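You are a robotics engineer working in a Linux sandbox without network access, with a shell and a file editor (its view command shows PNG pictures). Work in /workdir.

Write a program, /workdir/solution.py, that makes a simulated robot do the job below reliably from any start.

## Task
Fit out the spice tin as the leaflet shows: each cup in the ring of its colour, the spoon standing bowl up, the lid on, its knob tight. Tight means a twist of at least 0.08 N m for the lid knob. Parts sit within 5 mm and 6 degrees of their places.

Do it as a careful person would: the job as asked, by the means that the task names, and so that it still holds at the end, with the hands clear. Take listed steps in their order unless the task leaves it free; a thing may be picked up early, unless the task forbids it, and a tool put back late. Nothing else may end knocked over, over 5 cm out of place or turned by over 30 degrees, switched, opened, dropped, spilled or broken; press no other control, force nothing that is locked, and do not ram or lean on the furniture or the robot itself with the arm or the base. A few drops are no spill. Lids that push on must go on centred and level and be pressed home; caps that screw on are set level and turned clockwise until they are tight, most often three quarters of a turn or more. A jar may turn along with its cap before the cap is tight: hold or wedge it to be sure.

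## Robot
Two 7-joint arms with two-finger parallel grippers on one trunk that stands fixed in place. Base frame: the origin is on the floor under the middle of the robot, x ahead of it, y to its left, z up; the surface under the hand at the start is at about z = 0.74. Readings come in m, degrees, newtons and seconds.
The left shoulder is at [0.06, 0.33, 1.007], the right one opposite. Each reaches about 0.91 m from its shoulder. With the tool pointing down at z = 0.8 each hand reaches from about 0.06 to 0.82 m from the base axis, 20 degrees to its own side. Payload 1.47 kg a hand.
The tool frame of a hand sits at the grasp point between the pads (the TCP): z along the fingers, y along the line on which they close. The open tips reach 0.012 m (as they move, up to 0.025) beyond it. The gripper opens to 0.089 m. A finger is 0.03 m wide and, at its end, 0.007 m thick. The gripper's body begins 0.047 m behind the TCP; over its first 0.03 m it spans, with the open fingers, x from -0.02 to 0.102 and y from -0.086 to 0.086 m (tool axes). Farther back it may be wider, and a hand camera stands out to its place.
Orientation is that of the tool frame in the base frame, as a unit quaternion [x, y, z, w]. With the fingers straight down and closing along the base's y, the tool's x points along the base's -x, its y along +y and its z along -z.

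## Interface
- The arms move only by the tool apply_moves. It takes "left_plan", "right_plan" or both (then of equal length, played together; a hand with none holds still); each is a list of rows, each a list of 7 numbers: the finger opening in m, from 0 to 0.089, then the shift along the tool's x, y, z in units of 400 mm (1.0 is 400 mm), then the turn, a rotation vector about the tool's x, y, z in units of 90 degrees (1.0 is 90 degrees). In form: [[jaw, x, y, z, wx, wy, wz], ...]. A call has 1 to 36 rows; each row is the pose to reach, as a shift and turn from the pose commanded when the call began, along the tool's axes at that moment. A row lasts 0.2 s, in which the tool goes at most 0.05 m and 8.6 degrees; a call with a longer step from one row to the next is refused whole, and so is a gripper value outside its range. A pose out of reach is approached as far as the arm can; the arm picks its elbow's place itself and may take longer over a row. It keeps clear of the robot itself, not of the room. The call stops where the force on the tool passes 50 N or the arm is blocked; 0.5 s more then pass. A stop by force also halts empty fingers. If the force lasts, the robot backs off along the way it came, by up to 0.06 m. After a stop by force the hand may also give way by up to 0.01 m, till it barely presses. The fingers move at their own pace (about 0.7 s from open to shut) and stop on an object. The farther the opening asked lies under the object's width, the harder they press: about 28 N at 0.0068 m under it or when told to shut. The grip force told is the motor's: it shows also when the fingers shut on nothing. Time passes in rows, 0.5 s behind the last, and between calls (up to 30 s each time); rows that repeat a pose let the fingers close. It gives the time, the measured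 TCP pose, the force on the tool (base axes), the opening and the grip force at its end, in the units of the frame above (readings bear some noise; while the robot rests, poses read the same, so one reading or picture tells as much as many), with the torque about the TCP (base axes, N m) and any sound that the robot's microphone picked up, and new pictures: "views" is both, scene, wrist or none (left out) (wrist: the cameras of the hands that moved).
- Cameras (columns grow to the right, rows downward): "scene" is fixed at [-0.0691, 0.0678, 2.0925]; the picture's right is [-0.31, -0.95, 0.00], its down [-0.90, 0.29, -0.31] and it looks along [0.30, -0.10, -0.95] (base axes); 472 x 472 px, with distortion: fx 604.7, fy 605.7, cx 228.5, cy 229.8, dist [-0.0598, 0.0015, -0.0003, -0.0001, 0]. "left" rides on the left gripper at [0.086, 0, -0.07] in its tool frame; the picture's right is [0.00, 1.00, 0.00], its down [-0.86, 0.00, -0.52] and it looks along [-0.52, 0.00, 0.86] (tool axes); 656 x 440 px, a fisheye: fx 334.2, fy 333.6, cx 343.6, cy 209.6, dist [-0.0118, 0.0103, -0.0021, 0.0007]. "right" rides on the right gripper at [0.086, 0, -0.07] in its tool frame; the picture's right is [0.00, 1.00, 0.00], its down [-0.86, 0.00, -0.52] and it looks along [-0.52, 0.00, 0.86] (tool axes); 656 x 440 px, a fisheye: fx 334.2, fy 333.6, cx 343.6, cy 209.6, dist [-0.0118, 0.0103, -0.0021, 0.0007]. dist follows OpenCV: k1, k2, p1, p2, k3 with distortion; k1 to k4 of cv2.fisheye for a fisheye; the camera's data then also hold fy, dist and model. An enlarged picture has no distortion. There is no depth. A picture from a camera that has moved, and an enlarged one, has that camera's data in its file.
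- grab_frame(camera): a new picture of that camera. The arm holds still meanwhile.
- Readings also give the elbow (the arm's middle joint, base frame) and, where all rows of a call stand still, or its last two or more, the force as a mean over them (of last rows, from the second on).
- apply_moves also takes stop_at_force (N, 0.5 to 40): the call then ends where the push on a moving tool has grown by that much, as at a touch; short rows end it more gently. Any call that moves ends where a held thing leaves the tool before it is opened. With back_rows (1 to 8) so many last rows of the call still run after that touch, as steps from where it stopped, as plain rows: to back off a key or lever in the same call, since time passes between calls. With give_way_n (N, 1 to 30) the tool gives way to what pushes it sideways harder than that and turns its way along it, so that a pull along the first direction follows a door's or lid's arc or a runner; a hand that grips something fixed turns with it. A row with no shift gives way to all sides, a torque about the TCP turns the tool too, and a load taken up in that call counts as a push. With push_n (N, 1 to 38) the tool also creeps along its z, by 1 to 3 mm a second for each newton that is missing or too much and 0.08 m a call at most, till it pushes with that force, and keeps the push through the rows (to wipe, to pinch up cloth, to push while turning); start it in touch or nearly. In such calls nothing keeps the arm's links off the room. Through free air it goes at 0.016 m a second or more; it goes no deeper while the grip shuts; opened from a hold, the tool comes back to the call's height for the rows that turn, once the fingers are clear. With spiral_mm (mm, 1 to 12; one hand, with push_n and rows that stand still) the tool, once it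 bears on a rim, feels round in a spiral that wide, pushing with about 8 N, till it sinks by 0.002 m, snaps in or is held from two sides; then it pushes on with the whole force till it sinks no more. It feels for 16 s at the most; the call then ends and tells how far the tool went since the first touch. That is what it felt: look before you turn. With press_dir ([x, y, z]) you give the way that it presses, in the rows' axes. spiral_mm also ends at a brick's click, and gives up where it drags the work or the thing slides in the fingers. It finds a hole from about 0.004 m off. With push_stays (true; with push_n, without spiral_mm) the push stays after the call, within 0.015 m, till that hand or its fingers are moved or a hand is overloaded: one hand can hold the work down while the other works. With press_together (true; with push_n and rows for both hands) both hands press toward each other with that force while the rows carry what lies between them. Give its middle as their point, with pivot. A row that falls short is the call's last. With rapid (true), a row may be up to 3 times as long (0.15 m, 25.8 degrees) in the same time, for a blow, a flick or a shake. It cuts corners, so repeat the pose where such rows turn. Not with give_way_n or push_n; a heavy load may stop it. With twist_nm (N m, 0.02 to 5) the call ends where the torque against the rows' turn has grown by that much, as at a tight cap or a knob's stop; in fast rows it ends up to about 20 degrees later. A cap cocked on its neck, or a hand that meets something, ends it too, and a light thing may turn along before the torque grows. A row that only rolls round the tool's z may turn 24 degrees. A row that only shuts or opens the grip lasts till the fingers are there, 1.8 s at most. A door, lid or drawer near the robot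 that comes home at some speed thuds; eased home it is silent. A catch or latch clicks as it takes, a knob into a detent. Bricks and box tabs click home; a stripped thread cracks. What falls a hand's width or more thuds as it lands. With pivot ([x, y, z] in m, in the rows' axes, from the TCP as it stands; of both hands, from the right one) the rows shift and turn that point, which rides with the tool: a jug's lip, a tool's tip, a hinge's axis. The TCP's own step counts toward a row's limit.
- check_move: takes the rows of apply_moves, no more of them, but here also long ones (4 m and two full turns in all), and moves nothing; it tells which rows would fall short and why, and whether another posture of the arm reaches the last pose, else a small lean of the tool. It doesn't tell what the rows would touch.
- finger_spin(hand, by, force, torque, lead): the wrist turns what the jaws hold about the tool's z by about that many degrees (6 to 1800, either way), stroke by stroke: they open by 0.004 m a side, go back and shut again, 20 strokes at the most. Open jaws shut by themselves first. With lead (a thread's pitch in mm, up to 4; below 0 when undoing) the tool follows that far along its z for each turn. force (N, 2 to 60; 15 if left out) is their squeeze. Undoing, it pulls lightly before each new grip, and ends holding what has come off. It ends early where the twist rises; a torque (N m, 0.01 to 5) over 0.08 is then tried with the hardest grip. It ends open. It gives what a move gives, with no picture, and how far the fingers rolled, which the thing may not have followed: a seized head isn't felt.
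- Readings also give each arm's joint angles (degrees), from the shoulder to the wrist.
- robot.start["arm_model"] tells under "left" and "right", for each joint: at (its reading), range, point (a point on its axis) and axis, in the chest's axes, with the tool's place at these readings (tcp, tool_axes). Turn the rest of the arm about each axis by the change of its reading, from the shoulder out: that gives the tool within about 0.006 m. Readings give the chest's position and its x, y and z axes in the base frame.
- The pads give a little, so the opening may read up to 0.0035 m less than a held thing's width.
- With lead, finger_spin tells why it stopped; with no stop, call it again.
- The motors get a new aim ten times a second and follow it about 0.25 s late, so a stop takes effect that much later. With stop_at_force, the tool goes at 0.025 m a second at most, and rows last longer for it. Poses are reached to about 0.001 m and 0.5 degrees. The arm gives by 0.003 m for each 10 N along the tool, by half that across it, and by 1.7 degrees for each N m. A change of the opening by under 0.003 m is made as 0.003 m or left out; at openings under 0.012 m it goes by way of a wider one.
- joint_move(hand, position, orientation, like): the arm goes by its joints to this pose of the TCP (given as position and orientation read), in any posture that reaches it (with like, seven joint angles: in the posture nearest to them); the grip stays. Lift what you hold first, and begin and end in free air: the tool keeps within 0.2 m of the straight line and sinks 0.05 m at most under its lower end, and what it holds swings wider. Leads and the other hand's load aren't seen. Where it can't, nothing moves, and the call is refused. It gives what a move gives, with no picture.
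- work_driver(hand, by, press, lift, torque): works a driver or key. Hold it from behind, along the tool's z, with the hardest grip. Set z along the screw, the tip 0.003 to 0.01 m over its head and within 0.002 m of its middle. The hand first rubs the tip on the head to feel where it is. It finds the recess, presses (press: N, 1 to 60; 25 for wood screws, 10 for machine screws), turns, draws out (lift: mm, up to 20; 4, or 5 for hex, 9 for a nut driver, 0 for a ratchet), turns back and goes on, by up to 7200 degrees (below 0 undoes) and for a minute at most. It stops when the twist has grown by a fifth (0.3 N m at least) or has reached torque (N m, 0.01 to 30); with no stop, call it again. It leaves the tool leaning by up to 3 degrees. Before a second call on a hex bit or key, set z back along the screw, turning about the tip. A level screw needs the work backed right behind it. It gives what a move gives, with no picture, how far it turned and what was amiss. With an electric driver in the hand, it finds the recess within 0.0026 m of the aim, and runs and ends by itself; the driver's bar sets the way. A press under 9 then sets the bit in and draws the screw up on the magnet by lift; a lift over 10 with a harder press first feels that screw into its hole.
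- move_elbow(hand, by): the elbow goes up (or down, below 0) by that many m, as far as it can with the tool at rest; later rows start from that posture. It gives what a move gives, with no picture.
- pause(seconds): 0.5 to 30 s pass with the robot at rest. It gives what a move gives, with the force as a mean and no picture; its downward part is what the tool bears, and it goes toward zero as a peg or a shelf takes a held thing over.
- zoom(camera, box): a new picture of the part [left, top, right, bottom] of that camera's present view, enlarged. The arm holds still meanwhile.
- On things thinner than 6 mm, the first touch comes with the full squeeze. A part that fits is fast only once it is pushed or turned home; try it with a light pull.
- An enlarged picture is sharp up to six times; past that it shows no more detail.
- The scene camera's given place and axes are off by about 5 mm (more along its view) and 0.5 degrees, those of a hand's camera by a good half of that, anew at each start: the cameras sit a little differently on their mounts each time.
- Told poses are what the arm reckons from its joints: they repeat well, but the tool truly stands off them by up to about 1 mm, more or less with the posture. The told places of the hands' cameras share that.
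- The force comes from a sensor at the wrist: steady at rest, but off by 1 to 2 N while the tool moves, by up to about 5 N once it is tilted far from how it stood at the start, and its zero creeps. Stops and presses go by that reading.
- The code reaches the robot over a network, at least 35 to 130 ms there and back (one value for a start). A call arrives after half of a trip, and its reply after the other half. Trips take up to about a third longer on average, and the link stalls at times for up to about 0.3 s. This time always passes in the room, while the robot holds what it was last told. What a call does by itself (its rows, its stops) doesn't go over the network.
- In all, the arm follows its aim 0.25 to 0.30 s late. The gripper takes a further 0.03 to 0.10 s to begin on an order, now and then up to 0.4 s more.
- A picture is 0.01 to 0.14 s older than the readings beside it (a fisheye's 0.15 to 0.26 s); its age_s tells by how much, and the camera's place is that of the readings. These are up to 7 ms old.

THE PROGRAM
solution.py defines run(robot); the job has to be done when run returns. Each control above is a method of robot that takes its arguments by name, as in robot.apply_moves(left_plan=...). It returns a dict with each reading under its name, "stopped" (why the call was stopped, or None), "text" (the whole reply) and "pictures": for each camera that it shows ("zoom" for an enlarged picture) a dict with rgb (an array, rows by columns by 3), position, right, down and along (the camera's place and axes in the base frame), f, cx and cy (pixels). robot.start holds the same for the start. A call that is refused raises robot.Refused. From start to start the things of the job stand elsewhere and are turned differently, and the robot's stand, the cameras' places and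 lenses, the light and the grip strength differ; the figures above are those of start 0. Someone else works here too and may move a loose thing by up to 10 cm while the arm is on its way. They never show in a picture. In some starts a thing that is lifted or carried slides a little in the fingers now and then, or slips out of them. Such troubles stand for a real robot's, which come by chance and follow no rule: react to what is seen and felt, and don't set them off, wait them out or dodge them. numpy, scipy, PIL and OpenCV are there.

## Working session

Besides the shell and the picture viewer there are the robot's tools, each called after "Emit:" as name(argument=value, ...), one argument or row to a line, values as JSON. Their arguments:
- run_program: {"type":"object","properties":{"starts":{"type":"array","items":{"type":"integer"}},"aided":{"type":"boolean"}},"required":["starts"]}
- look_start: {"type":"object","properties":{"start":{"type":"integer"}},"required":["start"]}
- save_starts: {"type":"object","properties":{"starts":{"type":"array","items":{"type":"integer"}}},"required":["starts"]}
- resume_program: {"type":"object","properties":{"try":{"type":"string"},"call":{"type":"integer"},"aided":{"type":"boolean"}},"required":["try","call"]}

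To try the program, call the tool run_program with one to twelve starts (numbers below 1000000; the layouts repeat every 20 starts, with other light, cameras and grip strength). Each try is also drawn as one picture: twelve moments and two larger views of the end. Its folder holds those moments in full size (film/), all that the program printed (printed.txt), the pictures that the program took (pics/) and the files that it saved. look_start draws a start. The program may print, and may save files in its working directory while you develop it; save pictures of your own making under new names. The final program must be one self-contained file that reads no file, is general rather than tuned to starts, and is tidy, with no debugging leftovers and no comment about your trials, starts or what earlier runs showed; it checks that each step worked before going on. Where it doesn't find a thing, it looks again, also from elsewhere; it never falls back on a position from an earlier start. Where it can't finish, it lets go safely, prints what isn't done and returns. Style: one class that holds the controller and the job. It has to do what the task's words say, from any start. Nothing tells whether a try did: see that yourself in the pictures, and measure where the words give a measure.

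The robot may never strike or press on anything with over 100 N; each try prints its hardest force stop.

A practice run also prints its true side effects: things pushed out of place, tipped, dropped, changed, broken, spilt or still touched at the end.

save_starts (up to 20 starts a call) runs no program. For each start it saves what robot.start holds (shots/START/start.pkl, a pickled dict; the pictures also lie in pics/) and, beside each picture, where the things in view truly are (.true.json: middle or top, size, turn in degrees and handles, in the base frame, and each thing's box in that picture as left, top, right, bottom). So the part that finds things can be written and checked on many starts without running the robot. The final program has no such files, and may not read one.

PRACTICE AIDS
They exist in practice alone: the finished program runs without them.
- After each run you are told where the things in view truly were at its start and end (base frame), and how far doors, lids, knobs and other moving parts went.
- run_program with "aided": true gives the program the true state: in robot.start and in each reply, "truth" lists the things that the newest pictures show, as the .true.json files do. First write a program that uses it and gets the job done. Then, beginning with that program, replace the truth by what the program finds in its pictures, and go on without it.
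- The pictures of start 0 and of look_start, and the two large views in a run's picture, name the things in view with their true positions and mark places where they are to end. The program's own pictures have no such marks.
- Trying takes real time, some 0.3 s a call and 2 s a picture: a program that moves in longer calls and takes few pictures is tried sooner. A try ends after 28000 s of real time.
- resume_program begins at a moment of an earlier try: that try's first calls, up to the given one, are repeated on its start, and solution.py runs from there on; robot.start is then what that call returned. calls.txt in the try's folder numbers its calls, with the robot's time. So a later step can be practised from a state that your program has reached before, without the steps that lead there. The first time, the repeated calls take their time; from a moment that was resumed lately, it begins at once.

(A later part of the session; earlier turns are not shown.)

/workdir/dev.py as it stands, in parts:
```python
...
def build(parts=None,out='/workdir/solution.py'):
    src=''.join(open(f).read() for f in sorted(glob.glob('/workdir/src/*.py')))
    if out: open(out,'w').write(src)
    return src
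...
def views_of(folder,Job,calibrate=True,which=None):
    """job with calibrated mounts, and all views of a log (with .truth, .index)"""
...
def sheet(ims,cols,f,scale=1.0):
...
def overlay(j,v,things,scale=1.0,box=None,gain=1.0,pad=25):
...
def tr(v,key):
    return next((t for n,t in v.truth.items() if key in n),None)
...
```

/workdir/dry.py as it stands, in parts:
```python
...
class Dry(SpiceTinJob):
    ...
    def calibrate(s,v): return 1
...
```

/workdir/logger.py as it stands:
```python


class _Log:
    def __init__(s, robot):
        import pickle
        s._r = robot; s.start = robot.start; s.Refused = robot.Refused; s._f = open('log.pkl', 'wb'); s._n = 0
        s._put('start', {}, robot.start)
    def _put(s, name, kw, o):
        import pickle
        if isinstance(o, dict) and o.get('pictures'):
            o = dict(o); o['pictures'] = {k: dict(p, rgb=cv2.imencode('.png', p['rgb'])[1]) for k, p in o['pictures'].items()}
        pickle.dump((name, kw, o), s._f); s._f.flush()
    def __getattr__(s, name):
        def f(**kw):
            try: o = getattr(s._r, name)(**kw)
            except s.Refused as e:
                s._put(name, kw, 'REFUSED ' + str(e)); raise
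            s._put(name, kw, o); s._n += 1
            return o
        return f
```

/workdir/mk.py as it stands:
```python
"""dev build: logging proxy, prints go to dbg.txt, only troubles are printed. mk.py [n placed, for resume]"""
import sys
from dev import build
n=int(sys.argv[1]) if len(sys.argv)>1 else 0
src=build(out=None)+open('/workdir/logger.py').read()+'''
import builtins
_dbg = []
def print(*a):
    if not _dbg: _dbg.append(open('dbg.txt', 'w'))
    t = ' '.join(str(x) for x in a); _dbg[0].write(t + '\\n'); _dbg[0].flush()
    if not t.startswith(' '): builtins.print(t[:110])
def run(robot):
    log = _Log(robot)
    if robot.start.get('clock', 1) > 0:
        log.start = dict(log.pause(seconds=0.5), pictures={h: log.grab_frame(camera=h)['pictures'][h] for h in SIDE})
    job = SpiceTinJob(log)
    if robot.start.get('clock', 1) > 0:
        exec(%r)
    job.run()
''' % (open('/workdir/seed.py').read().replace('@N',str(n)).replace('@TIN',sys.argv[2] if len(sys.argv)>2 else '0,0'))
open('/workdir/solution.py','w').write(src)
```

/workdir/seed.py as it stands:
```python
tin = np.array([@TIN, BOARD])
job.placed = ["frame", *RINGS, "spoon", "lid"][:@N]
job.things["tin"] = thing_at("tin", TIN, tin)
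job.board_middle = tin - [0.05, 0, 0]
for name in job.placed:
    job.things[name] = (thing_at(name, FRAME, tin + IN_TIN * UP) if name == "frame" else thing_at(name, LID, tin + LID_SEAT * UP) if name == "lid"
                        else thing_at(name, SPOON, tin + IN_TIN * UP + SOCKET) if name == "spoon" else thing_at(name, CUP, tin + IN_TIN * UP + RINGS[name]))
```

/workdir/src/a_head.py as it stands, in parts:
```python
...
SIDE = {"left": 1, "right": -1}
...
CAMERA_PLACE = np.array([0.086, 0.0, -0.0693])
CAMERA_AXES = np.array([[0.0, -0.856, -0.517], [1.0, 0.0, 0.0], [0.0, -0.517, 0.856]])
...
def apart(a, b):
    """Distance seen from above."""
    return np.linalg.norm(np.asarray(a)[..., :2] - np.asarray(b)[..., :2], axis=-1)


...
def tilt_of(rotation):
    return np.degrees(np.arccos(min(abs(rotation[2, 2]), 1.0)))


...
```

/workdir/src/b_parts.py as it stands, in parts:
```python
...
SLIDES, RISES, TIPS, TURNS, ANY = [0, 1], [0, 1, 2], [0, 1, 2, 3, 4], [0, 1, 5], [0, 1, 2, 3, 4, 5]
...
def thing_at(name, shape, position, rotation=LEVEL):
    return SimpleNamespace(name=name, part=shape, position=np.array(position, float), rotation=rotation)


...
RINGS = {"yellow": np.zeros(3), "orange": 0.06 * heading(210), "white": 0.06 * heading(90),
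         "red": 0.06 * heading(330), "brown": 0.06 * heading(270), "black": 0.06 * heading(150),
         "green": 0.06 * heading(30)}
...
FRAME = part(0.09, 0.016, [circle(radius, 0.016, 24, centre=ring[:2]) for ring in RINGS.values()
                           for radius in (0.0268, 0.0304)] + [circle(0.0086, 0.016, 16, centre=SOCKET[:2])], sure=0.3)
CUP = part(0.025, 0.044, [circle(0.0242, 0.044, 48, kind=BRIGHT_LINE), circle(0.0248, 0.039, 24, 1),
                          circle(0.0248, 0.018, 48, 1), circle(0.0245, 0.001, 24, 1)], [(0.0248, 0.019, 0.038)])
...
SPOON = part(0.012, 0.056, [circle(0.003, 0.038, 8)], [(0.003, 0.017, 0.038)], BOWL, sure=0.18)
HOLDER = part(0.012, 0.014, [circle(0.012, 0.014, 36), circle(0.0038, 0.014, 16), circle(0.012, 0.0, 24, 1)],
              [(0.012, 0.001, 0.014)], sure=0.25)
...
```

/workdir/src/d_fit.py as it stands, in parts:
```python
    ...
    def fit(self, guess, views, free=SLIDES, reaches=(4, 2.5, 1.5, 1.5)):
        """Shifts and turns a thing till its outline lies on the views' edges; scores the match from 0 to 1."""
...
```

```bash
cd /workdir; python3 t13.py runs/019_start2* | sed 's/ [0-9.]* [0-9]*N//g' | grep -E "SLID|LOST"; echo == 215; grep -B8 -m1 TROUBLE runs/019_start215/dbg.txt | cut -c1-120; python3 tl.py 017_start208 0 0; echo == 221; grep -B8 -m1 TROUBLE runs/019_start221/dbg.txt| cut -c1-120;  python3 tl.py 019_start221 207 224 | cut -c1-150; echo == 222; head -20 runs/019_start222/dbg.txt| cut -c1-120; python3 tl.py 019_start222 58 98 | cut -c1-150
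```

```text
214 cup/l; turmeric/r; masala/r; salt/l; chilli/r; clove/r; peppercorn/r; cardamom/r; spoon/r; lid/r SLID[-0. -0.  6.] t2 @252; knob/r
215 cup/l; turmeric/r SLID[-1. -1.  2.] t2 @53
216 cup/l SLID[-2. -2. -0.] t0 @34; turmeric/r; masala/r; salt/l; salt/l; chilli/r; clove/r; peppercorn/r; cardamom/l; spoon/l; lid/r; knob/l
219 cup/r; turmeric/r; masala/r; salt/r; chilli/r; clove/r; peppercorn/r; cardamom/r; spoon/r; lid/r SLID[-1. -0.  3.] t1 @217; knob/r
221 cup/r; turmeric/r; masala/r; salt/l; chilli/r; clove/r SLID[ 0. -0.  7.] t1 @141; clove/r; peppercorn/r; cardamom/r; spoon/r; lid/r; knob/r
222 cup/r SLID[-1. -0.  5.] t2 @32 LOST
== 215
   fit yellow 98s [ 0.5 -0.   1.1] tilt 0.7 score 0.73 seen 0.44
   fit yellow 102s [-1.2  0.1 -0.1] tilt 2.3 score 0.65 seen 0.44
   fit frame 102s [0.8 2.  0. ] tilt 0.0 score 0.58 seen 0.72
   held [-1.1  0.4 51.4] [ 1.8 -1.1]
   lower 0.0029 True
   lower 0.0026 True
   cup short 0.0026 [0.1, 0.3, -0.5]
   fit yellow 111s [0.8 1.5 0. ] tilt 0.0 score 0.39 seen 0.58
TROUBLE yellow: yellow is not where it was 111.4
0 start  
== 221
   hue brown [8.6 3.8 5.1 5.  1.1 4.1 7.3]
   fit brown 211s [ 0.1 -0.8 -1.3] tilt 0.6 score 0.74 seen 0.43
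   fit brown 214s [ 0.5 -0.1 -0.1] tilt 1.1 score 0.63 seen 0.42
   fit frame 214s [-0.5  0.7  0. ] tilt 0.0 score 0.66 seen 0.51
   held [ 5.1  0.5 54.5] [ 0.2 -0.6]
   lower 0.0058 True
   lower 0.0058 True
   cup short 0.0058 [-0.3, 0.0, 0.8]
TROUBLE brown: it doesn't go down into its ring 219.7
141 207.5 r 3  [0.396, -0.2534, 0.8021] yaw -75 lean [-0.  0.] F [-0.3, 0.1, 0.3] gap 0.0483 g 27.6  
142 209.0 r 4  [0.3957, -0.2536, 0.8272] yaw -75 lean [-0.  0.] F [-0.4, 0.3, -0.3] gap 0.0483 g 27.8  
        -> clove cup (0.395, -0.248, 0.796) 0 -90.0
143 210.0 r 2  [0.3951, -0.2535, 0.8763] yaw -75 lean [-0.  0.] F [-0.1, 0.1, -0.5] gap 0.0483 g 27.4  
        -> clove cup (0.394, -0.248, 0.845) 0 -90.0
144 211.0 r 2  [0.3954, -0.2536, 0.8763] yaw -75 lean [-0.  0.] F [0.0, 0.0, -0.6] gap 0.0483 g 27.8  
145 grab_frame right 
146 213.8 r 10  [0.5562, -0.2238, 0.8783] yaw -90 lean [ 0. -0.] F [-0.1, 0.2, -0.5] gap 0.0483 g 27.6  
        -> clove cup (0.557, -0.218, 0.847) 0 -105.0
147 grab_frame right 
148 215.2 r 3  [0.5563, -0.2243, 0.8573] yaw -91 lean [0. 1.] F [-0.4, 0.4, -0.5] gap 0.0483 g 27.6  
        -> clove cup (0.556, -0.218, 0.826) 1 -106.0
149 218.6 r 15 {'stop_at_force': 3.0} [0.5571, -0.224, 0.8123] yaw -91 lean [0. 1.] F [-0.3, -0.1, 0.3] gap 0.0483 g 28.1 stopped in row 14 (right han
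        -> clove cup (0.557, -0.218, 0.774) 1 -106.0
150 219.7 r 4 {'stop_at_force': 5.0} [0.5562, -0.2242, 0.8123] yaw -91 lean [0. 1.] F [-0.3, 0.0, 0.8] gap 0.0483 g 27.3 stopped in row 2 (right hand)
        -> clove cup (0.556, -0.219, 0.774) 1 -106.0
151 221.5 r 6  [0.5552, -0.224, 0.8781] yaw -91 lean [0. 1.] F [-0.4, -0.1, -0.5] gap 0.0483 g 27.7  
        -> clove cup (0.555, -0.218, 0.84) 1 -106.0
152 check_move  every row is in reach
== 222
   fit frame 55s [0.6 2.2 0. ] tilt 0.0 score 0.65 seen 1.00
   fit frame 57s [-0.1  0.1  0. ] tilt 0.0 score 0.41 seen 0.91
   fit frame 60s [0.4 0.1 0. ] tilt 0.0 score 0.38 seen 0.68
   fit frame 67s [-0.3 -0.  -0.4] tilt 1.0 score 0.22 seen 0.61
TROUBLE frame: frame is not where it was 66.8
TROUBLE recovering: the right arm was stopped: stopped in row 3 (right hand): the held thing left the tool; the commande
   fit frame 78s [0.4 0.2 0. ] tilt 0.4 score 0.08 seen 0.69
TROUBLE frame: frame is not where it was 77.8
TROUBLE recovering: the right arm was stopped: stopped in row 2 (right hand): the held thing left the tool; the commande
   fit frame 93s [0.3 1.3 0. ] tilt 0.3 score 0.09 seen 0.68
TROUBLE frame: frame is not where it was 92.8
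   lower -0.0038 False
TROUBLE frame: frame is not found 140.7
TROUBLE frame: frame is not found 186.0
TROUBLE frame: frame is not found 231.9
TROUBLE frame: frame is not found 278.1
Not done: frame, yellow, orange, white, red, brown, black, green, spoon, lid, knob
30 59.5 r 8 {'stop_at_force': 4} [0.5553, 0.082, 0.7711] yaw -120 lean [0. 0.] F [0.1, 0.0, 0.1] gap 0.0889 g 0.0  
31 grab_frame right 
32 61.1 r 3  [0.5554, 0.0819, 0.7717] yaw -121 lean [ 0. -0.] F [0.1, -0.7, 2.6] gap 0.0764 g 27.4  
        -> cup frame (0.556, 0.082, 0.757) 0 -90.0
33 62.6 r 4  [0.5553, 0.0819, 0.7963] yaw -120 lean [ 0. -0.] F [0.3, 0.1, -0.8] gap 0.0764 g 27.7  
        -> cup frame (0.556, 0.082, 0.782) 0 -90.0
34 63.8 r 2  [0.5552, 0.0813, 0.8466] yaw -120 lean [ 0. -0.] F [-0.2, 0.0, -0.4] gap 0.0764 g 27.5  
        -> cup frame (0.556, 0.081, 0.832) 0 -90.0
35 66.8 r 12  [0.5542, -0.1586, 0.8463] yaw -120 lean [ 0. -0.] F [0.2, 0.2, -0.6] gap 0.0759 g 27.2  
        -> cup frame (0.554, -0.159, 0.827) 1 -90.0
36 grab_frame right 
37 check_move  every row is in reach
38 69.3 r 8  [0.5551, 0.0099, 0.8467] yaw -120 lean [-0.  0.] F [0.3, 0.1, -0.4] gap 0.0759 g 27.3  
        -> cup frame (0.556, 0.01, 0.828) 1 -90.0
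39 70.5 r 3  [0.5554, 0.0105, 0.8343] yaw -120 lean [-0. -0.] F [0.0, 1.0, 3.2] gap 0.0759 g 27.2  
        -> cup frame (0.556, 0.01, 0.816) 2 -90.0
40 71.8 r 5  [0.5567, 0.0108, 0.8127] yaw -120 lean [ 1. -0.] F [-0.3, -1.0, 4.3] gap 0.0611 g 1.3 stopped in row 3 (right hand): the held thing left 
        -> cup frame (0.548, 0.01, 0.791) 23 -87.0
41 check_move  every row is in reach
42 73.0 r 2  [0.5555, 0.0111, 0.8451] yaw -120 lean [ 0. -0.] F [0.2, 0.0, 0.1] gap 0.0663 g 0.0  
        -> cup frame (0.546, 0.01, 0.789) 21 -89.0
43 77.8 r 21  [0.5571, 0.0106, 0.8466] yaw 120 lean [0. 0.] F [0.3, -0.1, -0.1] gap 0.0884 g 0.0  
44 grab_frame right 
45 check_move  every row is in reach
46 82.5 r 19  [0.5549, 0.0099, 0.8464] yaw -120 lean [0. 0.] F [0.1, 0.1, 0.1] gap 0.0884 g 0.1  
47 83.7 r 3  [0.5547, 0.0098, 0.8312] yaw -120 lean [-0. -0.] F [0.3, 0.0, 0.2] gap 0.0884 g 0.1  
48 85.8 r 4  [0.5554, 0.0116, 0.791] yaw -120 lean [1. 0.] F [-0.8, 1.0, 5.6] gap 0.0892 g 3.1  
        -> cup frame (0.551, 0.012, 0.791) 24 -86.0
49 87.1 r 2  [0.5536, 0.0123, 0.7874] yaw -119 lean [0. 0.] F [0.2, -0.2, -0.5] gap 0.0889 g 0.1 stopped in row 2 (right hand): the held thing left th
        -> cup frame (0.554, 0.012, 0.79) 22 -85.0
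50 check_move  every row is in reach
        -> cup frame (0.553, 0.012, 0.789) 21 -85.0
51 88.2 r 2  [0.5531, 0.0132, 0.8481] yaw -120 lean [ 0. -0.] F [0.0, 0.0, -0.1] gap 0.0879 g 0.0  
52 92.8 r 20  [0.5544, 0.0119, 0.8475] yaw 121 lean [0. 0.] F [0.2, 0.0, 0.2] gap 0.0879 g 0.2  
53 grab_frame right 
54 check_move  every row is in reach
55 97.3 r 18  [0.5552, 0.009, 0.8461] yaw -120 lean [-0.  0.] F [0.1, 0.1, 0.2] gap 0.0879 g 0.0  
```

```bash
cd /workdir
cat > t23.py <<'E'
from dev import *
exec(build(out=None))
ims=[]
j,views=views_of('runs/019_start222',SpiceTinJob,which=lambda i:0<i<38)
for h in SIDE: print(h,(j.mount[h][0]-CAMERA_PLACE)*1000,Rotation.from_matrix(j.mount[h][1]@CAMERA_AXES.T).as_rotvec(degrees=True),j.calibrate([v for v in views if v.hand==h][:5]))
for v in [views[-2],views[-1]]:
    t=tr(v,'frame'); g=thing_at('frame',FRAME,np.array(t['centre'])-[0,0,.008]); f=j.fit(g,[v],ANY); print(v.index,(f.position-g.position)*1000,f.score,tilt_of(f.rotation))
    ims.append(overlay(j,v,[f],2)[0:800,250:1090])
j,views=views_of('runs/019_start215',SpiceTinJob,which=lambda i:0<i<68)
v=views[-1]; print([v.index for v in views]); t=tr(v,'turmeric'); g=thing_at('y',CUP,np.array(t['centre'])-[0,0,.022]);f=j.fit(g,[v]); print(t,f.score,(f.position-g.position)*1000)
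ims.append(overlay(j,v,[f],4,800,1,80))
sheet(ims,3,'v.png',.65)
E
python3 t23.py
```

```text
left [ 1.01 -3.76 -2.75] [-0.19 -0.16 -0.05] 0.958
right [-2.77 -1.12  0.59] [-0.03  0.05 -0.05] 0.938
31 [-0.44  0.46 -1.31] 0.80642533 0.1583282814714502
36 [ 0.44  0.79 -0.69] 0.78061473 0.6546609924056906
[5, 7, 9, 11, 13, 16, 18, 20, 22, 24, 28, 30, 32, 37, 44, 48, 50, 52, 57, 59, 66]
{'name': 'turmeric cup', 'centre': [0.508, -0.111, 0.774], 'size': [0.05, 0.05, 0.044], 'yaw': -90.0, 'tilt': 0, 'foot_top_z': [0.752, 0.796]} 0.39790016 [0.03 1.78 0.  ]
```

View /workdir/v.png

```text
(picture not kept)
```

```bash
cd /workdir && cp -r src src_v2 && cat > t24.py <<'E'
from dev import *
exec(build(out=None))
CN={'turmeric':'yellow','masala':'orange','salt':'white','chilli':'red','clove':'brown','peppercorn':'black','cardamom':'green'}
empty=[];sp={0:[],1:[]};ho=[]
for run in ['017_start201','017_start207','019_start213','019_start215','019_start223','019_start221','017_start209','019_start216']:
    j,views=views_of('runs/'+run,SpiceTinJob)
    # cup model on empty rings, from the look-after pose
    for v in views:
        f=tr(v,'frame')
        if f and v.fisheye and abs(f['centre'][2]-.760)<.001 and .86<v.tool[0][2]<.89 and v.gap>.06 and apart(f['centre'],v.tool[0])<.07:
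            for n,c in CN.items():
                t=tr(v,n); p=np.array(f['centre'])-[0,0,.008]+RINGS[c]
                if (not t or apart(t['centre'],p)>.05) and apart(p,v.tool[0])<.07 and t:
                    g=j.fit(thing_at(c,CUP,p),[v],SLIDES,(6,4,2.5,1.5,1.5))
                    if g.seen>.3: empty.append(g.score)
    S=[v for v in views if v.tool[0][2]>1.03 and v.index>0]
    for k in range(0,len(S)-9,10):
        vs=S[k:k+10]; t=next((tr(v,'spoon') for v in vs if tr(v,'spoon')),None)
        if k==0: home=np.array(t['centre'])-[0,0,.028]
        there=bool(t and apart(t['centre'],home)<.003)
        h=j.fit(thing_at('h',HOLDER,home),vs); ho.append(round(h.score,2))
        sp[there].append(round(j.fit(thing_at('s',SPOON,h.position),vs,SLIDES,(2,1.5)).score,2))
print('empty ring',len(empty),np.percentile(empty,[50,90,99,100])); print('spoon there',np.array(sp[1]),'absent',np.array(sp[0])); print('holder',np.array(ho))
E
python3 t24.py; cat runs/01[79]_start2*/dbg.txt | grep "^   fit" | awk '{n=$2; if(n~/yellow|orange|white|red|brown|black|green/) n="cup"; print n,$(NF-2)}' | sort -k1,1 -k2,2n | awk '{a[$1]=a[$1] (c[$1]++<9?" "$2:"")} END{for(k in a) print k,c[k],a[k]}'
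```

```text
empty ring 146 [0.2  0.25 0.32 0.66]
spoon there [0.38 0.4  0.36 0.31 0.33 0.38 0.37 0.39 0.4  0.31 0.34 0.36 0.33 0.32 0.2  0.3  0.2  0.31 0.25 0.38] absent [0.06 0.11 0.06 0.1  0.08 0.08]
holder [0.55 0.53 0.57 0.56 0.64 0.49 0.65 0.63 0.44 0.44 0.48 0.53 0.46 0.44 0.45 0.45 0.46 0.48 0.48 0.76 0.44 0.35 0.37 0.44 0.36 0.53]
tin 60  0.23 0.26 0.28 0.29 0.31 0.32 0.32 0.33 0.33
socket 24  0.45 0.47 0.48 0.48 0.50 0.50 0.52 0.52 0.53
lid 102  0.09 0.50 0.52 0.57 0.60 0.63 0.64 0.65 0.67
frame 345  0.07 0.08 0.09 0.09 0.11 0.22 0.38 0.41 0.41
spoon 74  0.02 0.04 0.13 0.20 0.25 0.25 0.25 0.27 0.27
knob 88  0.05 0.25 0.26 0.28 0.29 0.29 0.29 0.29 0.32
holder 55  0.46 0.47 0.47 0.48 0.48 0.48 0.49 0.49 0.49
cup 819  0.05 0.22 0.39 0.42 0.43 0.47 0.47 0.48 0.48
```

```bash
cd /workdir && wc -l src/*.py && cat src/a_head.py src/b_parts.py
```

```text
   84 src/a_head.py
   66 src/b_parts.py
  143 src/c_vision.py
  178 src/d_fit.py
  116 src/e_motion.py
  144 src/f_hands.py
  358 src/g_job.py
 1089 total
"""Fit out the spice tin: frame, seven cups, spoon, lid and knob, in the leaflet's order."""
from functools import partial
from types import SimpleNamespace

import cv2
import numpy as np
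from scipy.ndimage import gaussian_filter1d, maximum_filter
from scipy.optimize import least_squares, linear_sum_assignment
from scipy.spatial.transform import Rotation

UP = np.array([0.0, 0.0, 1.0])
LEVEL = np.eye(3)
TOOL_DOWN = np.diag([-1.0, 1.0, -1.0])

# The robot.
SIDE = {"left": 1, "right": -1}
SHOULDER = np.array([0.06, 0.33, 1.007])
PARKING = np.array([0.3, 0.52, 1.04])
SURVEY = np.array([[0.46, 0.3, 1.04], [0.46, 0.04, 1.04], [0.33, -0.06, 1.04], [0.33, 0.13, 1.04], [0.33, 0.3, 1.04]])
CAMERA_PLACE = np.array([0.086, 0.0, -0.0693])
CAMERA_AXES = np.array([[0.0, -0.856, -0.517], [1.0, 0.0, 0.0], [0.0, -0.517, 0.856]])
OPEN = 0.089
# Straight edges of a finger as the hand camera sees them, in mm from the middle of the pad's plane
# at the fingertip: from, to, outward direction, number of points.
FINGER_EDGES = [((-14.5, 0.15, -33.0), (-14.5, 0.15, -5.0), (0, -1, 0), 14),
                ((11.0, 0.0, -1.71), (-11.0, 0.0, -1.78), (0, 0, 1), 12),
                ((15.0, 3.0, -1.53), (15.0, 5.5, -1.48), (0, 0, 1), 5),
                ((16.0, 7.02, -4.0), (16.0, 7.06, -15.0), (0, 1, 0), 7),
                ((8.0, 13.84, -11.0), (8.0, 14.09, -33.0), (0, 1, 0), 12)]


def turn(axis, degrees):
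    return Rotation.from_rotvec(np.radians(degrees) * np.asarray(axis, float)).as_matrix()


def heading(degrees):
    return np.array([np.cos(np.radians(degrees)), np.sin(np.radians(degrees)), 0.0])


def bearing(vector):
    return np.degrees(np.arctan2(vector[1], vector[0]))


def wrap(degrees):
    return (degrees + 180.0) % 360.0 - 180.0


def apart(a, b):
    """Distance seen from above."""
    return np.linalg.norm(np.asarray(a)[..., :2] - np.asarray(b)[..., :2], axis=-1)


def unit(vectors):
    return vectors / (np.linalg.norm(vectors, axis=-1, keepdims=True) + 1e-12)


def lean_of(axis):
    """The shortest turn from upright to an axis, as a rotation vector."""
    return unit(np.cross(UP, axis)) * np.arccos(np.clip(axis[2], -1, 1))


def angle_between(a, b):
    return np.degrees(Rotation.from_matrix(a.T @ b).magnitude())


def tilt_of(rotation):
    return np.degrees(np.arccos(min(abs(rotation[2, 2]), 1.0)))


def tool_pose(yaw, lean=(0.0, 0.0, 0.0)):
    return Rotation.from_rotvec(lean).as_matrix() @ turn(UP, yaw) @ TOOL_DOWN


def yaw_and_lean(rotation):
    lean = lean_of(-rotation[:, 2])
    return bearing(Rotation.from_rotvec(-lean).apply(rotation[:, 1])) - 90.0, lean


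def tip_reach(gap):
    """How far the fingertips stand beyond the TCP at an opening."""
    return np.interp(gap, [0.0, 0.015, 0.03, 0.05, 0.065, 0.078, 0.089],
                     [0.0243, 0.025, 0.025, 0.0228, 0.020, 0.0163, 0.0123])


EDGE, BRIGHT_LINE, BRIGHTENING = range(3)
# What a fit may change, of the shifts along x, y, z and the turns about them.
SLIDES, RISES, TIPS, TURNS, ANY = [0, 1], [0, 1, 2], [0, 1, 2, 3, 4], [0, 1, 5], [0, 1, 2, 3, 4, 5]


def circle(radius, height, count, facing=0, centre=(0.0, 0.0), kind=EDGE):
    """Outline rows [point, tangent, facing, kind]: a circle on a top (0), an outer (1) or an inner wall (-1)."""
    angle = np.arange(count) * 2 * np.pi / count
    out = np.c_[np.cos(angle), np.sin(angle), np.zeros(count)]
    face = facing * out if facing else np.tile(UP, (count, 1))
    return np.c_[radius * out + [*centre, height], np.cross(UP, out), face, np.full(count, kind)]


def part(radius, height, circles, walls=(), shell=None, sure=0.4):
    """A part's bulk, circles, round walls (radius, bottom, top), convex shell and the match that proves it seen."""
    return SimpleNamespace(radius=radius, height=height, rows=np.vstack(circles), walls=walls, shell=shell, sure=sure)


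def grip(tips, opening, width, squeeze):
    """How high over its foot a part is pinched, and the finger openings before, as read and as asked."""
    return SimpleNamespace(tips=tips, opening=opening, width=width, squeeze=squeeze)


def thing_at(name, shape, position, rotation=LEVEL):
    return SimpleNamespace(name=name, part=shape, position=np.array(position, float), rotation=rotation)


# The parts. The frame's own axes are those of the base when it lies as the leaflet draws it.
BOARD, BOARD_HALF = 0.749, np.array([0.155, 0.36])
RINGS = {"yellow": np.zeros(3), "orange": 0.06 * heading(210), "white": 0.06 * heading(90),
         "red": 0.06 * heading(330), "brown": 0.06 * heading(270), "black": 0.06 * heading(150),
         "green": 0.06 * heading(30)}
SOCKET = 0.076 * heading(240)
TIN = part(0.0957, 0.062, [circle(0.0951, 0.0615, 90, kind=BRIGHT_LINE), circle(0.0953, 0.061, 90)], sure=0.3)
LID = part(0.099, 0.016, [circle(0.079, 0.014, 72), circle(0.0975, 0.013, 72)])
FRAME = part(0.09, 0.016, [circle(radius, 0.016, 24, centre=ring[:2]) for ring in RINGS.values()
                           for radius in (0.0268, 0.0304)] + [circle(0.0086, 0.016, 16, centre=SOCKET[:2])], sure=0.3)
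CUP = part(0.025, 0.044, [circle(0.0242, 0.044, 48, kind=BRIGHT_LINE), circle(0.0248, 0.039, 24, 1),
                          circle(0.0248, 0.018, 48, 1), circle(0.0245, 0.001, 24, 1)], [(0.0248, 0.019, 0.038)])
KNOB = part(0.016, 0.028, [circle(0.0156, 0.026, 40), circle(0.0156, 0.016, 32, 1), circle(0.01, 0.0, 24, 1)],
            [(0.0158, 0.016, 0.026)], sure=0.25)
BOWL = np.array([[x, radius * c, 0.047 + radius * s] for c, s, _ in map(heading, range(0, 360, 15))
                 for x, radius in ((-0.002, 0.009), (0.001, 0.0063), (0.0022, 0.0034))])
SPOON = part(0.012, 0.056, [circle(0.003, 0.038, 8)], [(0.003, 0.017, 0.038)], BOWL, sure=0.18)
HOLDER = part(0.012, 0.014, [circle(0.012, 0.014, 36), circle(0.0038, 0.014, 16), circle(0.012, 0.0, 24, 1)],
              [(0.012, 0.001, 0.014)], sure=0.25)
SOCKET_TOP = part(0.0086, 0.016, [circle(0.0086, 0.016, 32), circle(0.005, 0.016, 24)], sure=0.3)
GRIPS = {"frame": grip(0.0055, 0.088, 0.076, 0.066), "spoon": grip(0.041, 0.025, 0.004, 0.0),
         "lid": grip(0.017, 0.025, 0.0056, 0.0), "knob": grip(0.016, 0.05, 0.032, 0.02),
         **{colour: grip(0.03, 0.07, 0.0495, 0.04) for colour in RINGS}}
# Heights over the board at which the parts' feet end.
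IN_TIN, LID_SEAT, KNOB_START, KNOB_SEAT = 0.003, 0.05, 0.07, 0.066
PITCH, STROKE = 0.001, 210
# Hues as log(red / green), log(green / blue) and log(brightest), in the order of RINGS.
RING_HUES = np.array([[0.27, 0.87, 5.2], [0.58, 0.49, 5.15], [0.04, 0.06, 5.3], [0.84, 0.25, 5.0],
                      [0.37, 0.27, 4.6], [0.15, 0.12, 4.2], [-0.08, 0.56, 4.8]])
BAND_HUES = np.array([[0.35, 1.75, 4.8], [0.77, 0.96, 4.65], [0.15, 0.13, 4.75], [1.06, 0.49, 4.5],
                      [0.47, 0.47, 4.15], [0.25, 0.27, 3.65], [-0.15, 0.78, 4.35]])
HUE_SPREAD = np.array([0.1, 0.15, 0.3])
TABLE_GRID = np.stack(np.meshgrid(np.arange(0.15, 0.8, 0.001), np.arange(-0.65, 0.6, 0.001), indexing="ij"), -1)


class Trouble(Exception):
    """A step has gone wrong and has to be begun anew."""
```

```bash
cd /workdir && cat src/c_vision.py src/d_fit.py
```

```text
class SpiceTinJob:
    """Sees with the two hand cameras, moves the two arms and does the job."""

    def __init__(self, robot):
        self.robot = robot
        self.state = dict(robot.start)
        self.jaw = {hand: OPEN for hand in SIDE}
        self.things, self.placed, self.held = {}, [], None
        self.calibrated = set()
        self.mount = {hand: (CAMERA_PLACE, CAMERA_AXES) for hand in SIDE}

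    # ------------------------------------------------------------------ pictures

    def pose(self, hand):
        return (np.array(self.state[hand + "_position"]),
                Rotation.from_quat(self.state[hand + "_orientation"]).as_matrix())

    def gap(self, hand):
        return self.state[hand + "_finger_gap"]

    def make_view(self, hand, picture):
        """A picture with its lens, its edges and the place of the hand that took it."""
        image = np.sqrt(picture["rgb"].astype(np.float32) + 6.0) * 16.0
        view = SimpleNamespace(
            hand=hand, rgb=picture["rgb"].astype(np.float32), image=image, gap=self.gap(hand), tool=self.pose(hand),
            focal=np.array([picture["f"], picture.get("fy", picture["f"])]),
            centre=np.array([picture["cx"], picture["cy"]]), dist=picture.get("dist"),
            fisheye=picture.get("model") == "fisheye")
        view.scale = max(1.0, 0.6 * picture["f"] / self.robot.start["pictures"][hand]["f"]) ** 0.5
        view.edges = self.edge_field(image, view.scale)
        self.place_camera(view)
        return view

    def place_camera(self, view):
        """Puts the view's camera on its mount and blanks out the gripper."""
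        place, axes = self.mount[view.hand]
        position, rotation = view.tool
        view.position, view.axes = position + rotation @ place, rotation @ axes
        view.clear = np.full(view.rgb.shape[:2], 255, np.uint8)
        inner, tip = view.gap / 2, tip_reach(view.gap)
        blocks = [[(x, side * y, tip + z) for x in (-half, half) for y, z in profile]
                  for side in (-1, 1) for half, profile in (
                      (0.0165, [(inner - 0.001, 0.0), (inner + 0.008, 0.0), (inner + 0.008, -0.04),
                                (inner - 0.001, -0.04)]),
                      (0.009, [(inner, -0.007), (inner + 0.0155, -0.007), (inner + 0.0155, -0.04), (inner, -0.04)]),
                      (0.018, [(inner, -0.036), (inner + 0.018, -0.036), (inner + 0.05, -0.055), (0.09, -0.085),
                               (0.02, -0.085)]))]
        blocks.append([(x, y, z) for x in (-0.024, 0.024) for y in np.linspace(-0.06, 0.06, 7)
                       for z in (-0.044, -0.07)])
        for block in blocks:
            corners = self.project(view, position + np.array(block) @ rotation.T).clip(-3000, 3000)
            cv2.fillConvexPoly(view.clear, cv2.convexHull(corners.astype(np.int32)), 0)
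        view.clear[cv2.blur(view.rgb.max(axis=2), (5, 5)) < 1.5] = 0
        view.clear = cv2.erode(view.clear, np.ones((5, 5)), borderValue=0)

    @staticmethod
    def edge_field(image, scale=1.0):
        """Per pixel the doubled angle of the colour edge as a vector, of length 1 where the edge is clear."""
        smooth = cv2.GaussianBlur(image, (0, 0), 0.8 * scale)
        gx, gy = (cv2.Sobel(smooth, -1, dx, 1 - dx) / 8 for dx in (1, 0))
        tensor = np.dstack([(gx * gx - gy * gy).sum(2), 2 * (gx * gy).sum(2), (gx * gx + gy * gy).sum(2)])
        tensor = cv2.GaussianBlur(tensor, (0, 0), 0.7 * scale)
        return tensor[..., :2] / (tensor[..., 2:] + 25.0 / scale ** 2)

    @staticmethod
    def project(view, points, camera=None):
        position, axes = camera or (view.position, view.axes)
        local = (points - position) @ axes
        radius = np.hypot(local[..., 0], local[..., 1]) + 1e-12
        if view.fisheye:
            angle = np.arctan2(radius, local[..., 2])
            spread = angle * np.polyval([*view.dist[::-1], 1.0], angle * angle) / radius
        else:
            spread = 1.0 / np.maximum(local[..., 2], 1e-4)
        return local[..., :2] * spread[..., None] * view.focal + view.centre

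    @staticmethod
    def sample(image, pixels):
        flat = pixels.reshape(-1, pixels.shape[-2], 2).astype(np.float32)
        return cv2.remap(image, flat, None, cv2.INTER_LINEAR).reshape(*pixels.shape[:-1], *image.shape[2:])

    def image_normals(self, view, points, tangents, camera=None):
        pixels = self.project(view, points, camera)
        along = unit(self.project(view, points + 1e-4 * tangents, camera) - pixels)
        return pixels, along[:, ::-1] * [1, -1]

    def snap_to_edges(self, view, pixels, normals, reach, kinds):
        """Moves each pixel along its normal onto the best edge within reach; gives it a weight."""
        steps = np.arange(-reach - 3, reach + 3.01, 0.5) * view.scale
        line = pixels[:, None] + steps[:, None] * normals[:, None]
        across = normals[:, None, ::-1] * [1, -1] * view.scale
        profile = sum(self.sample(view.image, line + k * across) for k in (-1, 0, 1)) / 3
        slope = 2 * gaussian_filter1d(profile, 1.6, axis=1, order=1)
        bend = 7 * gaussian_filter1d(profile.mean(2), 2.0, axis=1, order=2)
        strength = np.choose(np.reshape(kinds, (-1, 1)), [np.linalg.norm(slope, axis=2), -bend, slope.sum(2) / 1.7])
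        merit = strength.clip(0) * (strength == maximum_filter(strength, (1, 3)))
        merit *= np.exp(-0.5 * (steps / view.scale / reach) ** 2) * (abs(steps) <= reach * view.scale)
        rows, best = np.arange(len(pixels)), merit.argmax(1).clip(1, len(steps) - 2)
        before, peak, after = (strength[rows, best + k] for k in (-1, 0, 1))
        shift = steps[best] + 0.25 * view.scale * (before - after) / np.minimum(before - 2 * peak + after, -1e-6)
        weight = np.minimum(peak / 8.0, 1.0) * (merit[rows, best] > 0)
        return pixels + (shift * (weight > 0))[:, None] * normals, weight

    def calibrate(self, views):
        """Finds how a hand's camera sits on its mount from the outline of the open fingers."""
        rows = [np.r_[(np.add(a, np.subtract(b, a) * t) / 1000 + [0, views[0].gap / 2, tip_reach(OPEN)]) * mirror,
                      np.subtract(b, a) * mirror / 1000, out * mirror]
                for mirror in np.array([[1, 1, 1], [1, -1, 1]]) for a, b, out, count in FINGER_EDGES
                for t in np.linspace(0, 1, count)]
        points, tangents, outward = np.split(np.array(rows), 3, axis=1)

        def camera(x):
            return CAMERA_PLACE + x[3:], Rotation.from_rotvec(x[:3]).as_matrix() @ CAMERA_AXES

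        def outline(x):
            pixels, normals = self.image_normals(views[0], points, unit(tangents), camera(x))
            out = self.project(views[0], points + 1e-4 * outward, camera(x)) - pixels
            return pixels, normals * np.sign((normals * out).sum(1))[:, None]

        x = np.zeros(6)
        normals = outline(x)[1]
        grey = cv2.GaussianBlur(np.mean([view.image.mean(2) for view in views], axis=0), (0, 0), 1.0)
        shifts = np.mgrid[-12:13, -12:13, -12:13].reshape(3, -1).T / 1000
        pixels = self.project(views[0], points - shifts[:, None], camera(x))
        contrast = self.sample(grey, pixels + 2.5 * normals) - self.sample(grey, pixels - 2.5 * normals)
        x[3:] = shifts[np.clip(contrast, -30, 30).mean(1).argmax()]
        for reach in (4, 2, 1.5):
            pixels, normals = outline(x)
            found, weight = map(np.array, zip(*[self.snap_to_edges(view, pixels, normals, reach, BRIGHTENING)
                                                for view in views]))

            def misfit(x):
                off = ((self.project(views[0], points, camera(x)) - found) * normals).sum(2) * weight
                return np.r_[off.ravel() / len(views) ** 0.5, x[:3] / 0.01, x[3:] / 0.008]

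            fit = least_squares(misfit, x, loss="soft_l1", f_scale=0.3, x_scale=1e-3)
            x = fit.x
        off = abs(((self.project(views[0], points, camera(x)) - found) * normals).sum(2))
        self.mount[views[0].hand] = camera(x)
        for view in views:
            self.place_camera(view)
        return np.mean((off < 0.7) & (weight > 0.5))

    # ------------------------------------------------------------------ finding parts

    def hidden(self, view, points, shown):
        """Which points the gripper, the tin or a cup hides from a view."""
        hidden = self.sample(view.clear, self.project(view, points)) < 255
        rays = (view.position - points) / np.maximum(view.position[2] - points[:, 2:], 1e-3)
        for name, thing in self.things.items():
            if name == shown or (thing.part is not CUP and thing.part is not TIN):
                continue
            low, high = (points + rays * np.maximum(thing.position[2] + z - points[:, 2:], 0)
                         for z in (0.0, thing.part.height))
            way = (high - low)[:, :2]
            share = np.clip(((thing.position - low)[:, :2] * way).sum(1) / ((way * way).sum(1) + 1e-12), 0, 1)
            behind = apart(low + share[:, None] * (high - low), thing.position) < thing.part.radius + 0.001
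            if thing.part is TIN:
                behind &= np.maximum(apart(low, thing.position), apart(high, thing.position)) > TIN.radius - 0.002
            hidden |= behind & (points[:, 2] < thing.position[2] + thing.part.height - 0.003)
        return hidden

    def outline(self, view, thing):
        """The points of a thing's outline that a view shows, with their tangents and kinds."""
        eye = (view.position - thing.position) @ thing.rotation
        rows = thing.part.rows
        facing = (unit(eye - rows[:, :3]) * rows[:, 6:9]).sum(1)
        rows = [rows[(facing > 0.2) | (facing == 0)]]
        for radius, bottom, top in thing.part.walls:
            if np.hypot(*eye[:2]) > 2 * radius:
                for side in (-1, 1):
                    out = heading(bearing(eye) + side * np.degrees(np.arccos(radius / np.hypot(*eye[:2]))))
                    rows += [np.r_[radius * out + z * UP, UP, out, EDGE][None] for z in np.arange(bottom, top, 0.003)]
        if thing.part.shell is not None:
            shell = thing.part.shell
            pixels = self.project(view, thing.position + shell @ thing.rotation.T).astype(np.float32)
            corners = shell[cv2.convexHull(pixels, returnPoints=False).ravel()]
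            sides = np.roll(corners, -1, axis=0) - corners
            rows.append(np.c_[corners + sides / 2, unit(sides), np.zeros((len(sides), 3)), [EDGE] * len(sides)])
        rows = np.vstack(rows)
        points, tangents = thing.position + rows[:, :3] @ thing.rotation.T, rows[:, 3:6] @ thing.rotation.T
        seen = ~self.hidden(view, points, thing.name) if len(rows) else []
        return points[seen], tangents[seen], rows[seen, 9].astype(int)

    def fit(self, guess, views, free=SLIDES, reaches=(4, 2.5, 1.5, 1.5)):
        """Shifts and turns a thing till its outline lies on the views' edges; scores the match from 0 to 1."""
        thing = SimpleNamespace(**vars(guess))
        for reach in reaches:
            pivot = thing.position + thing.rotation[:, 2] * thing.part.height * 0.8
            slopes, offs, weights = [], [], []
            for view in views:
                points, tangents, kinds = self.outline(view, thing)
                if len(points) > 5:
                    pixels, normals = self.image_normals(view, points, tangents)
                    found, weight = self.snap_to_edges(view, pixels, normals, reach, kinds)
                    moves = [np.tile(axis, (len(points), 1)) for axis in LEVEL]
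                    moves += [np.cross(axis, points - pivot) for axis in LEVEL]
                    moved = self.project(view, points + 1e-5 * np.array(moves)[free])
                    slopes.append(((moved - pixels) * normals).sum(2).T / 1e-5 / view.scale)
                    offs.append(((found - pixels) * normals).sum(1) / view.scale)
                    weights.append(weight)
            if not slopes:
                break
            slopes, offs, weights = map(np.concatenate, (slopes, offs, weights))
            stiffness, step = np.diag(np.array([4e4] * 3 + [30.0] * 3)[free]), np.zeros(6)
            for spread in np.geomspace(reach, max(0.4, reach / 5), 6):
                trust = weights / (1 + ((offs - slopes @ step[free]) / spread) ** 2) ** 2
                step[free] = np.linalg.solve(slopes.T * trust @ slopes + stiffness, slopes.T * trust @ offs)
            change = Rotation.from_rotvec(step[3:]).as_matrix()
            thing.position, thing.rotation = pivot + step[:3] + change @ (thing.position - pivot), change @ thing.rotation
        thing.score, thing.seen = self.match(thing, views)
        return thing

    def match(self, thing, views):
        """The share of a thing's shown outline that lies on edges, and how many outlines' worth is shown."""
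        hits, shown = 0.0, 0
        for view in views:
            points, tangents, kinds = self.outline(view, thing)
            if len(points) > 5:
                pixels, normals = self.image_normals(view, points, tangents)
                found, weight = self.snap_to_edges(view, pixels, normals, 2.0, kinds)
                doubled = np.c_[normals[:, 0] ** 2 - normals[:, 1] ** 2, 2 * normals.prod(axis=1)]
                along = (unit(self.sample(view.edges, pixels)) * doubled).sum(1) > 0.75
                near = np.linalg.norm(found - pixels, axis=1) < view.scale
                hits, shown = hits + (np.minimum(2 * weight, 1) * near * along).sum(), shown + len(points)
        return hits / (shown + 10), shown / len(thing.part.rows)

    def ring_map(self, views, radii, height, grid):
        """For each cell of a grid, how well the views show circles of these radii round it at this height."""
        cell = grid[1, 0, 0] - grid[0, 0, 0]
        size = int(max(radii) / cell) + 3
        dy, dx = np.meshgrid(*[np.arange(-size, size + 1.0)] * 2)
        ring = sum(np.exp(-0.5 * (np.hypot(dx, dy) - radius / cell) ** 2 / 0.5) for radius in radii)
        ring, angle = ring / ring.sum(), 2 * np.arctan2(dx, dy)
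        edges, seen = 0.0, 0.0
        for view in views:
            points = np.dstack([grid, np.full(grid.shape[:2], height)])
            pixels = self.project(view, points)
            clear = (self.sample(view.clear, pixels) == 255) * np.clip(
                1.4 - apart(points, view.position) / (view.position[2] - height), 0, 1).astype(np.float32)
            edges = edges + self.edge_field(self.sample(view.image, pixels)) * clear[..., None]
            seen = seen + clear
        hits = sum(cv2.filter2D(edges[..., k], -1, ring * wave(angle), borderType=cv2.BORDER_CONSTANT)
                   for k, wave in enumerate((np.cos, np.sin)))
        return hits / (cv2.filter2D(seen, -1, ring, borderType=cv2.BORDER_CONSTANT) + 0.4)

    @staticmethod
    def peaks(scores, count, spacing=9):
        cells = np.argwhere((scores == maximum_filter(scores, spacing)) & (scores > 0.05))
        return [tuple(cell) for cell in cells[np.argsort(-scores[tuple(cells.T)])[:count]]]

    def hue(self, thing, rows, views):
        """The colour of a thing's surface at these points, or NaN where no view shows them."""
        points, facing = thing.position + rows[:, :3] @ thing.rotation.T, rows[:, 6:9] @ thing.rotation.T
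        colours = []
        for view in views:
            seen = ~self.hidden(view, points, thing.name) & ((unit(view.position - points) * facing).sum(1) > 0.25)
            if seen.sum() > 5:
                colours.append(np.median(self.sample(view.rgb, self.project(view, points[seen])), axis=0))
        red, green, blue = np.log(np.median(colours, axis=0) + 8) if colours else [np.nan] * 3
        return np.array([red - green, green - blue, max(red, green, blue)])

    def band_misfits(self, cup, views):
        """How far a cup's band lies from each of the seven colours."""
        hue = self.hue(cup, np.vstack([circle(0.0248, z, 36, 1) for z in (0.024, 0.028, 0.032)]), views)
        return np.nan_to_num(np.linalg.norm((hue - BAND_HUES) / HUE_SPREAD, axis=1), nan=6.0)

    def vacant(self, scores, radius):
        """Blanks a map of the table where known things leave no room for one of this radius."""
        for thing in self.things.values():
            scores[apart(TABLE_GRID, thing.position[:2]) < 0.9 * thing.part.radius + 0.8 * radius] = 0
        return scores

    def candidates(self, name, shape, views, radii, height, count):
        scores = self.vacant(self.ring_map(views, radii, BOARD + height, TABLE_GRID), shape.radius)
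        return [thing_at(name, shape, [*TABLE_GRID[cell], BOARD]) for cell in self.peaks(scores, count)]

    def fit_cup(self, guess, views):
        """Fits a cup that stands upright or leans, as one does that stands on the board's edge."""
        cup = self.fit(guess, views, TIPS, (6, 4, 2.5, 1.5, 1.5))
        rim = guess.position + CUP.height * guess.rotation[:, 2]
        for direction in (0, 90, 180, 270) if cup.score < 0.62 else ():
            leaning = turn(heading(direction), 18)
            other = thing_at(guess.name, CUP, rim - 0.004 * UP - CUP.height * leaning[:, 2], leaning)
            cup = max(cup, self.fit(other, views, TIPS, (6, 4, 2.5, 1.5, 1.5)), key=lambda thing: thing.score)
        return cup

    def find_cups(self, views, colours):
        cups = []
        fits = [self.fit_cup(guess, views) for guess in self.candidates("cup", CUP, views, [0.0242], 0.043, len(colours) + 3)]
        for cup in sorted(fits, key=lambda thing: -thing.score):
            if cup.score > 0.45 and all(apart(cup.position, other.position) > 0.035 for other in cups):
                cups.append(cup)
        if cups:
            columns = [list(RINGS).index(colour) for colour in colours]
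            misfits = np.array([self.band_misfits(cup, views)[columns] for cup in cups])
            doubt = np.array([[100 * (1 - cup.score) ** 2] for cup in cups])
            for row, column in zip(*linear_sum_assignment(misfits ** 2 + 2 * doubt)):
                if misfits[row, column] < 5.5:
                    cups[row].name = colours[column]
                    self.things[colours[column]] = cups[row]

    def find_frame(self, views):
        """Finds the seven rings, then by their colours which way round the frame lies."""
        rings = self.ring_map(views, [0.0268, 0.0304], BOARD + FRAME.height, TABLE_GRID)
        guesses = []
        for yaw in range(0, 60, 3):
            shifts = np.round(np.array(list(RINGS.values())) @ turn(UP, yaw).T * 1000).astype(int)
            scores = self.vacant(sum(np.roll(rings, -shift[:2], (0, 1)) for shift in shifts), 0.08)
            cell = np.unravel_index(scores.argmax(), scores.shape)
            guesses.append((scores[cell], yaw, cell))
        _, yaw, cell = max(guesses)
        frame = self.fit(thing_at("frame", FRAME, [*TABLE_GRID[cell], BOARD], turn(UP, yaw)), views, TURNS)

        def misfit(turned):
            hues = [self.hue(turned, circle(0.0286, 0.016, 24, centre=ring[:2]), views) for ring in RINGS.values()]
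            return np.nansum(((hues - RING_HUES) / HUE_SPREAD) ** 2)

        return self.fit(min((thing_at("frame", FRAME, frame.position, turn(UP, 60 * k) @ frame.rotation)
                             for k in range(6)), key=misfit), views, TURNS)
```

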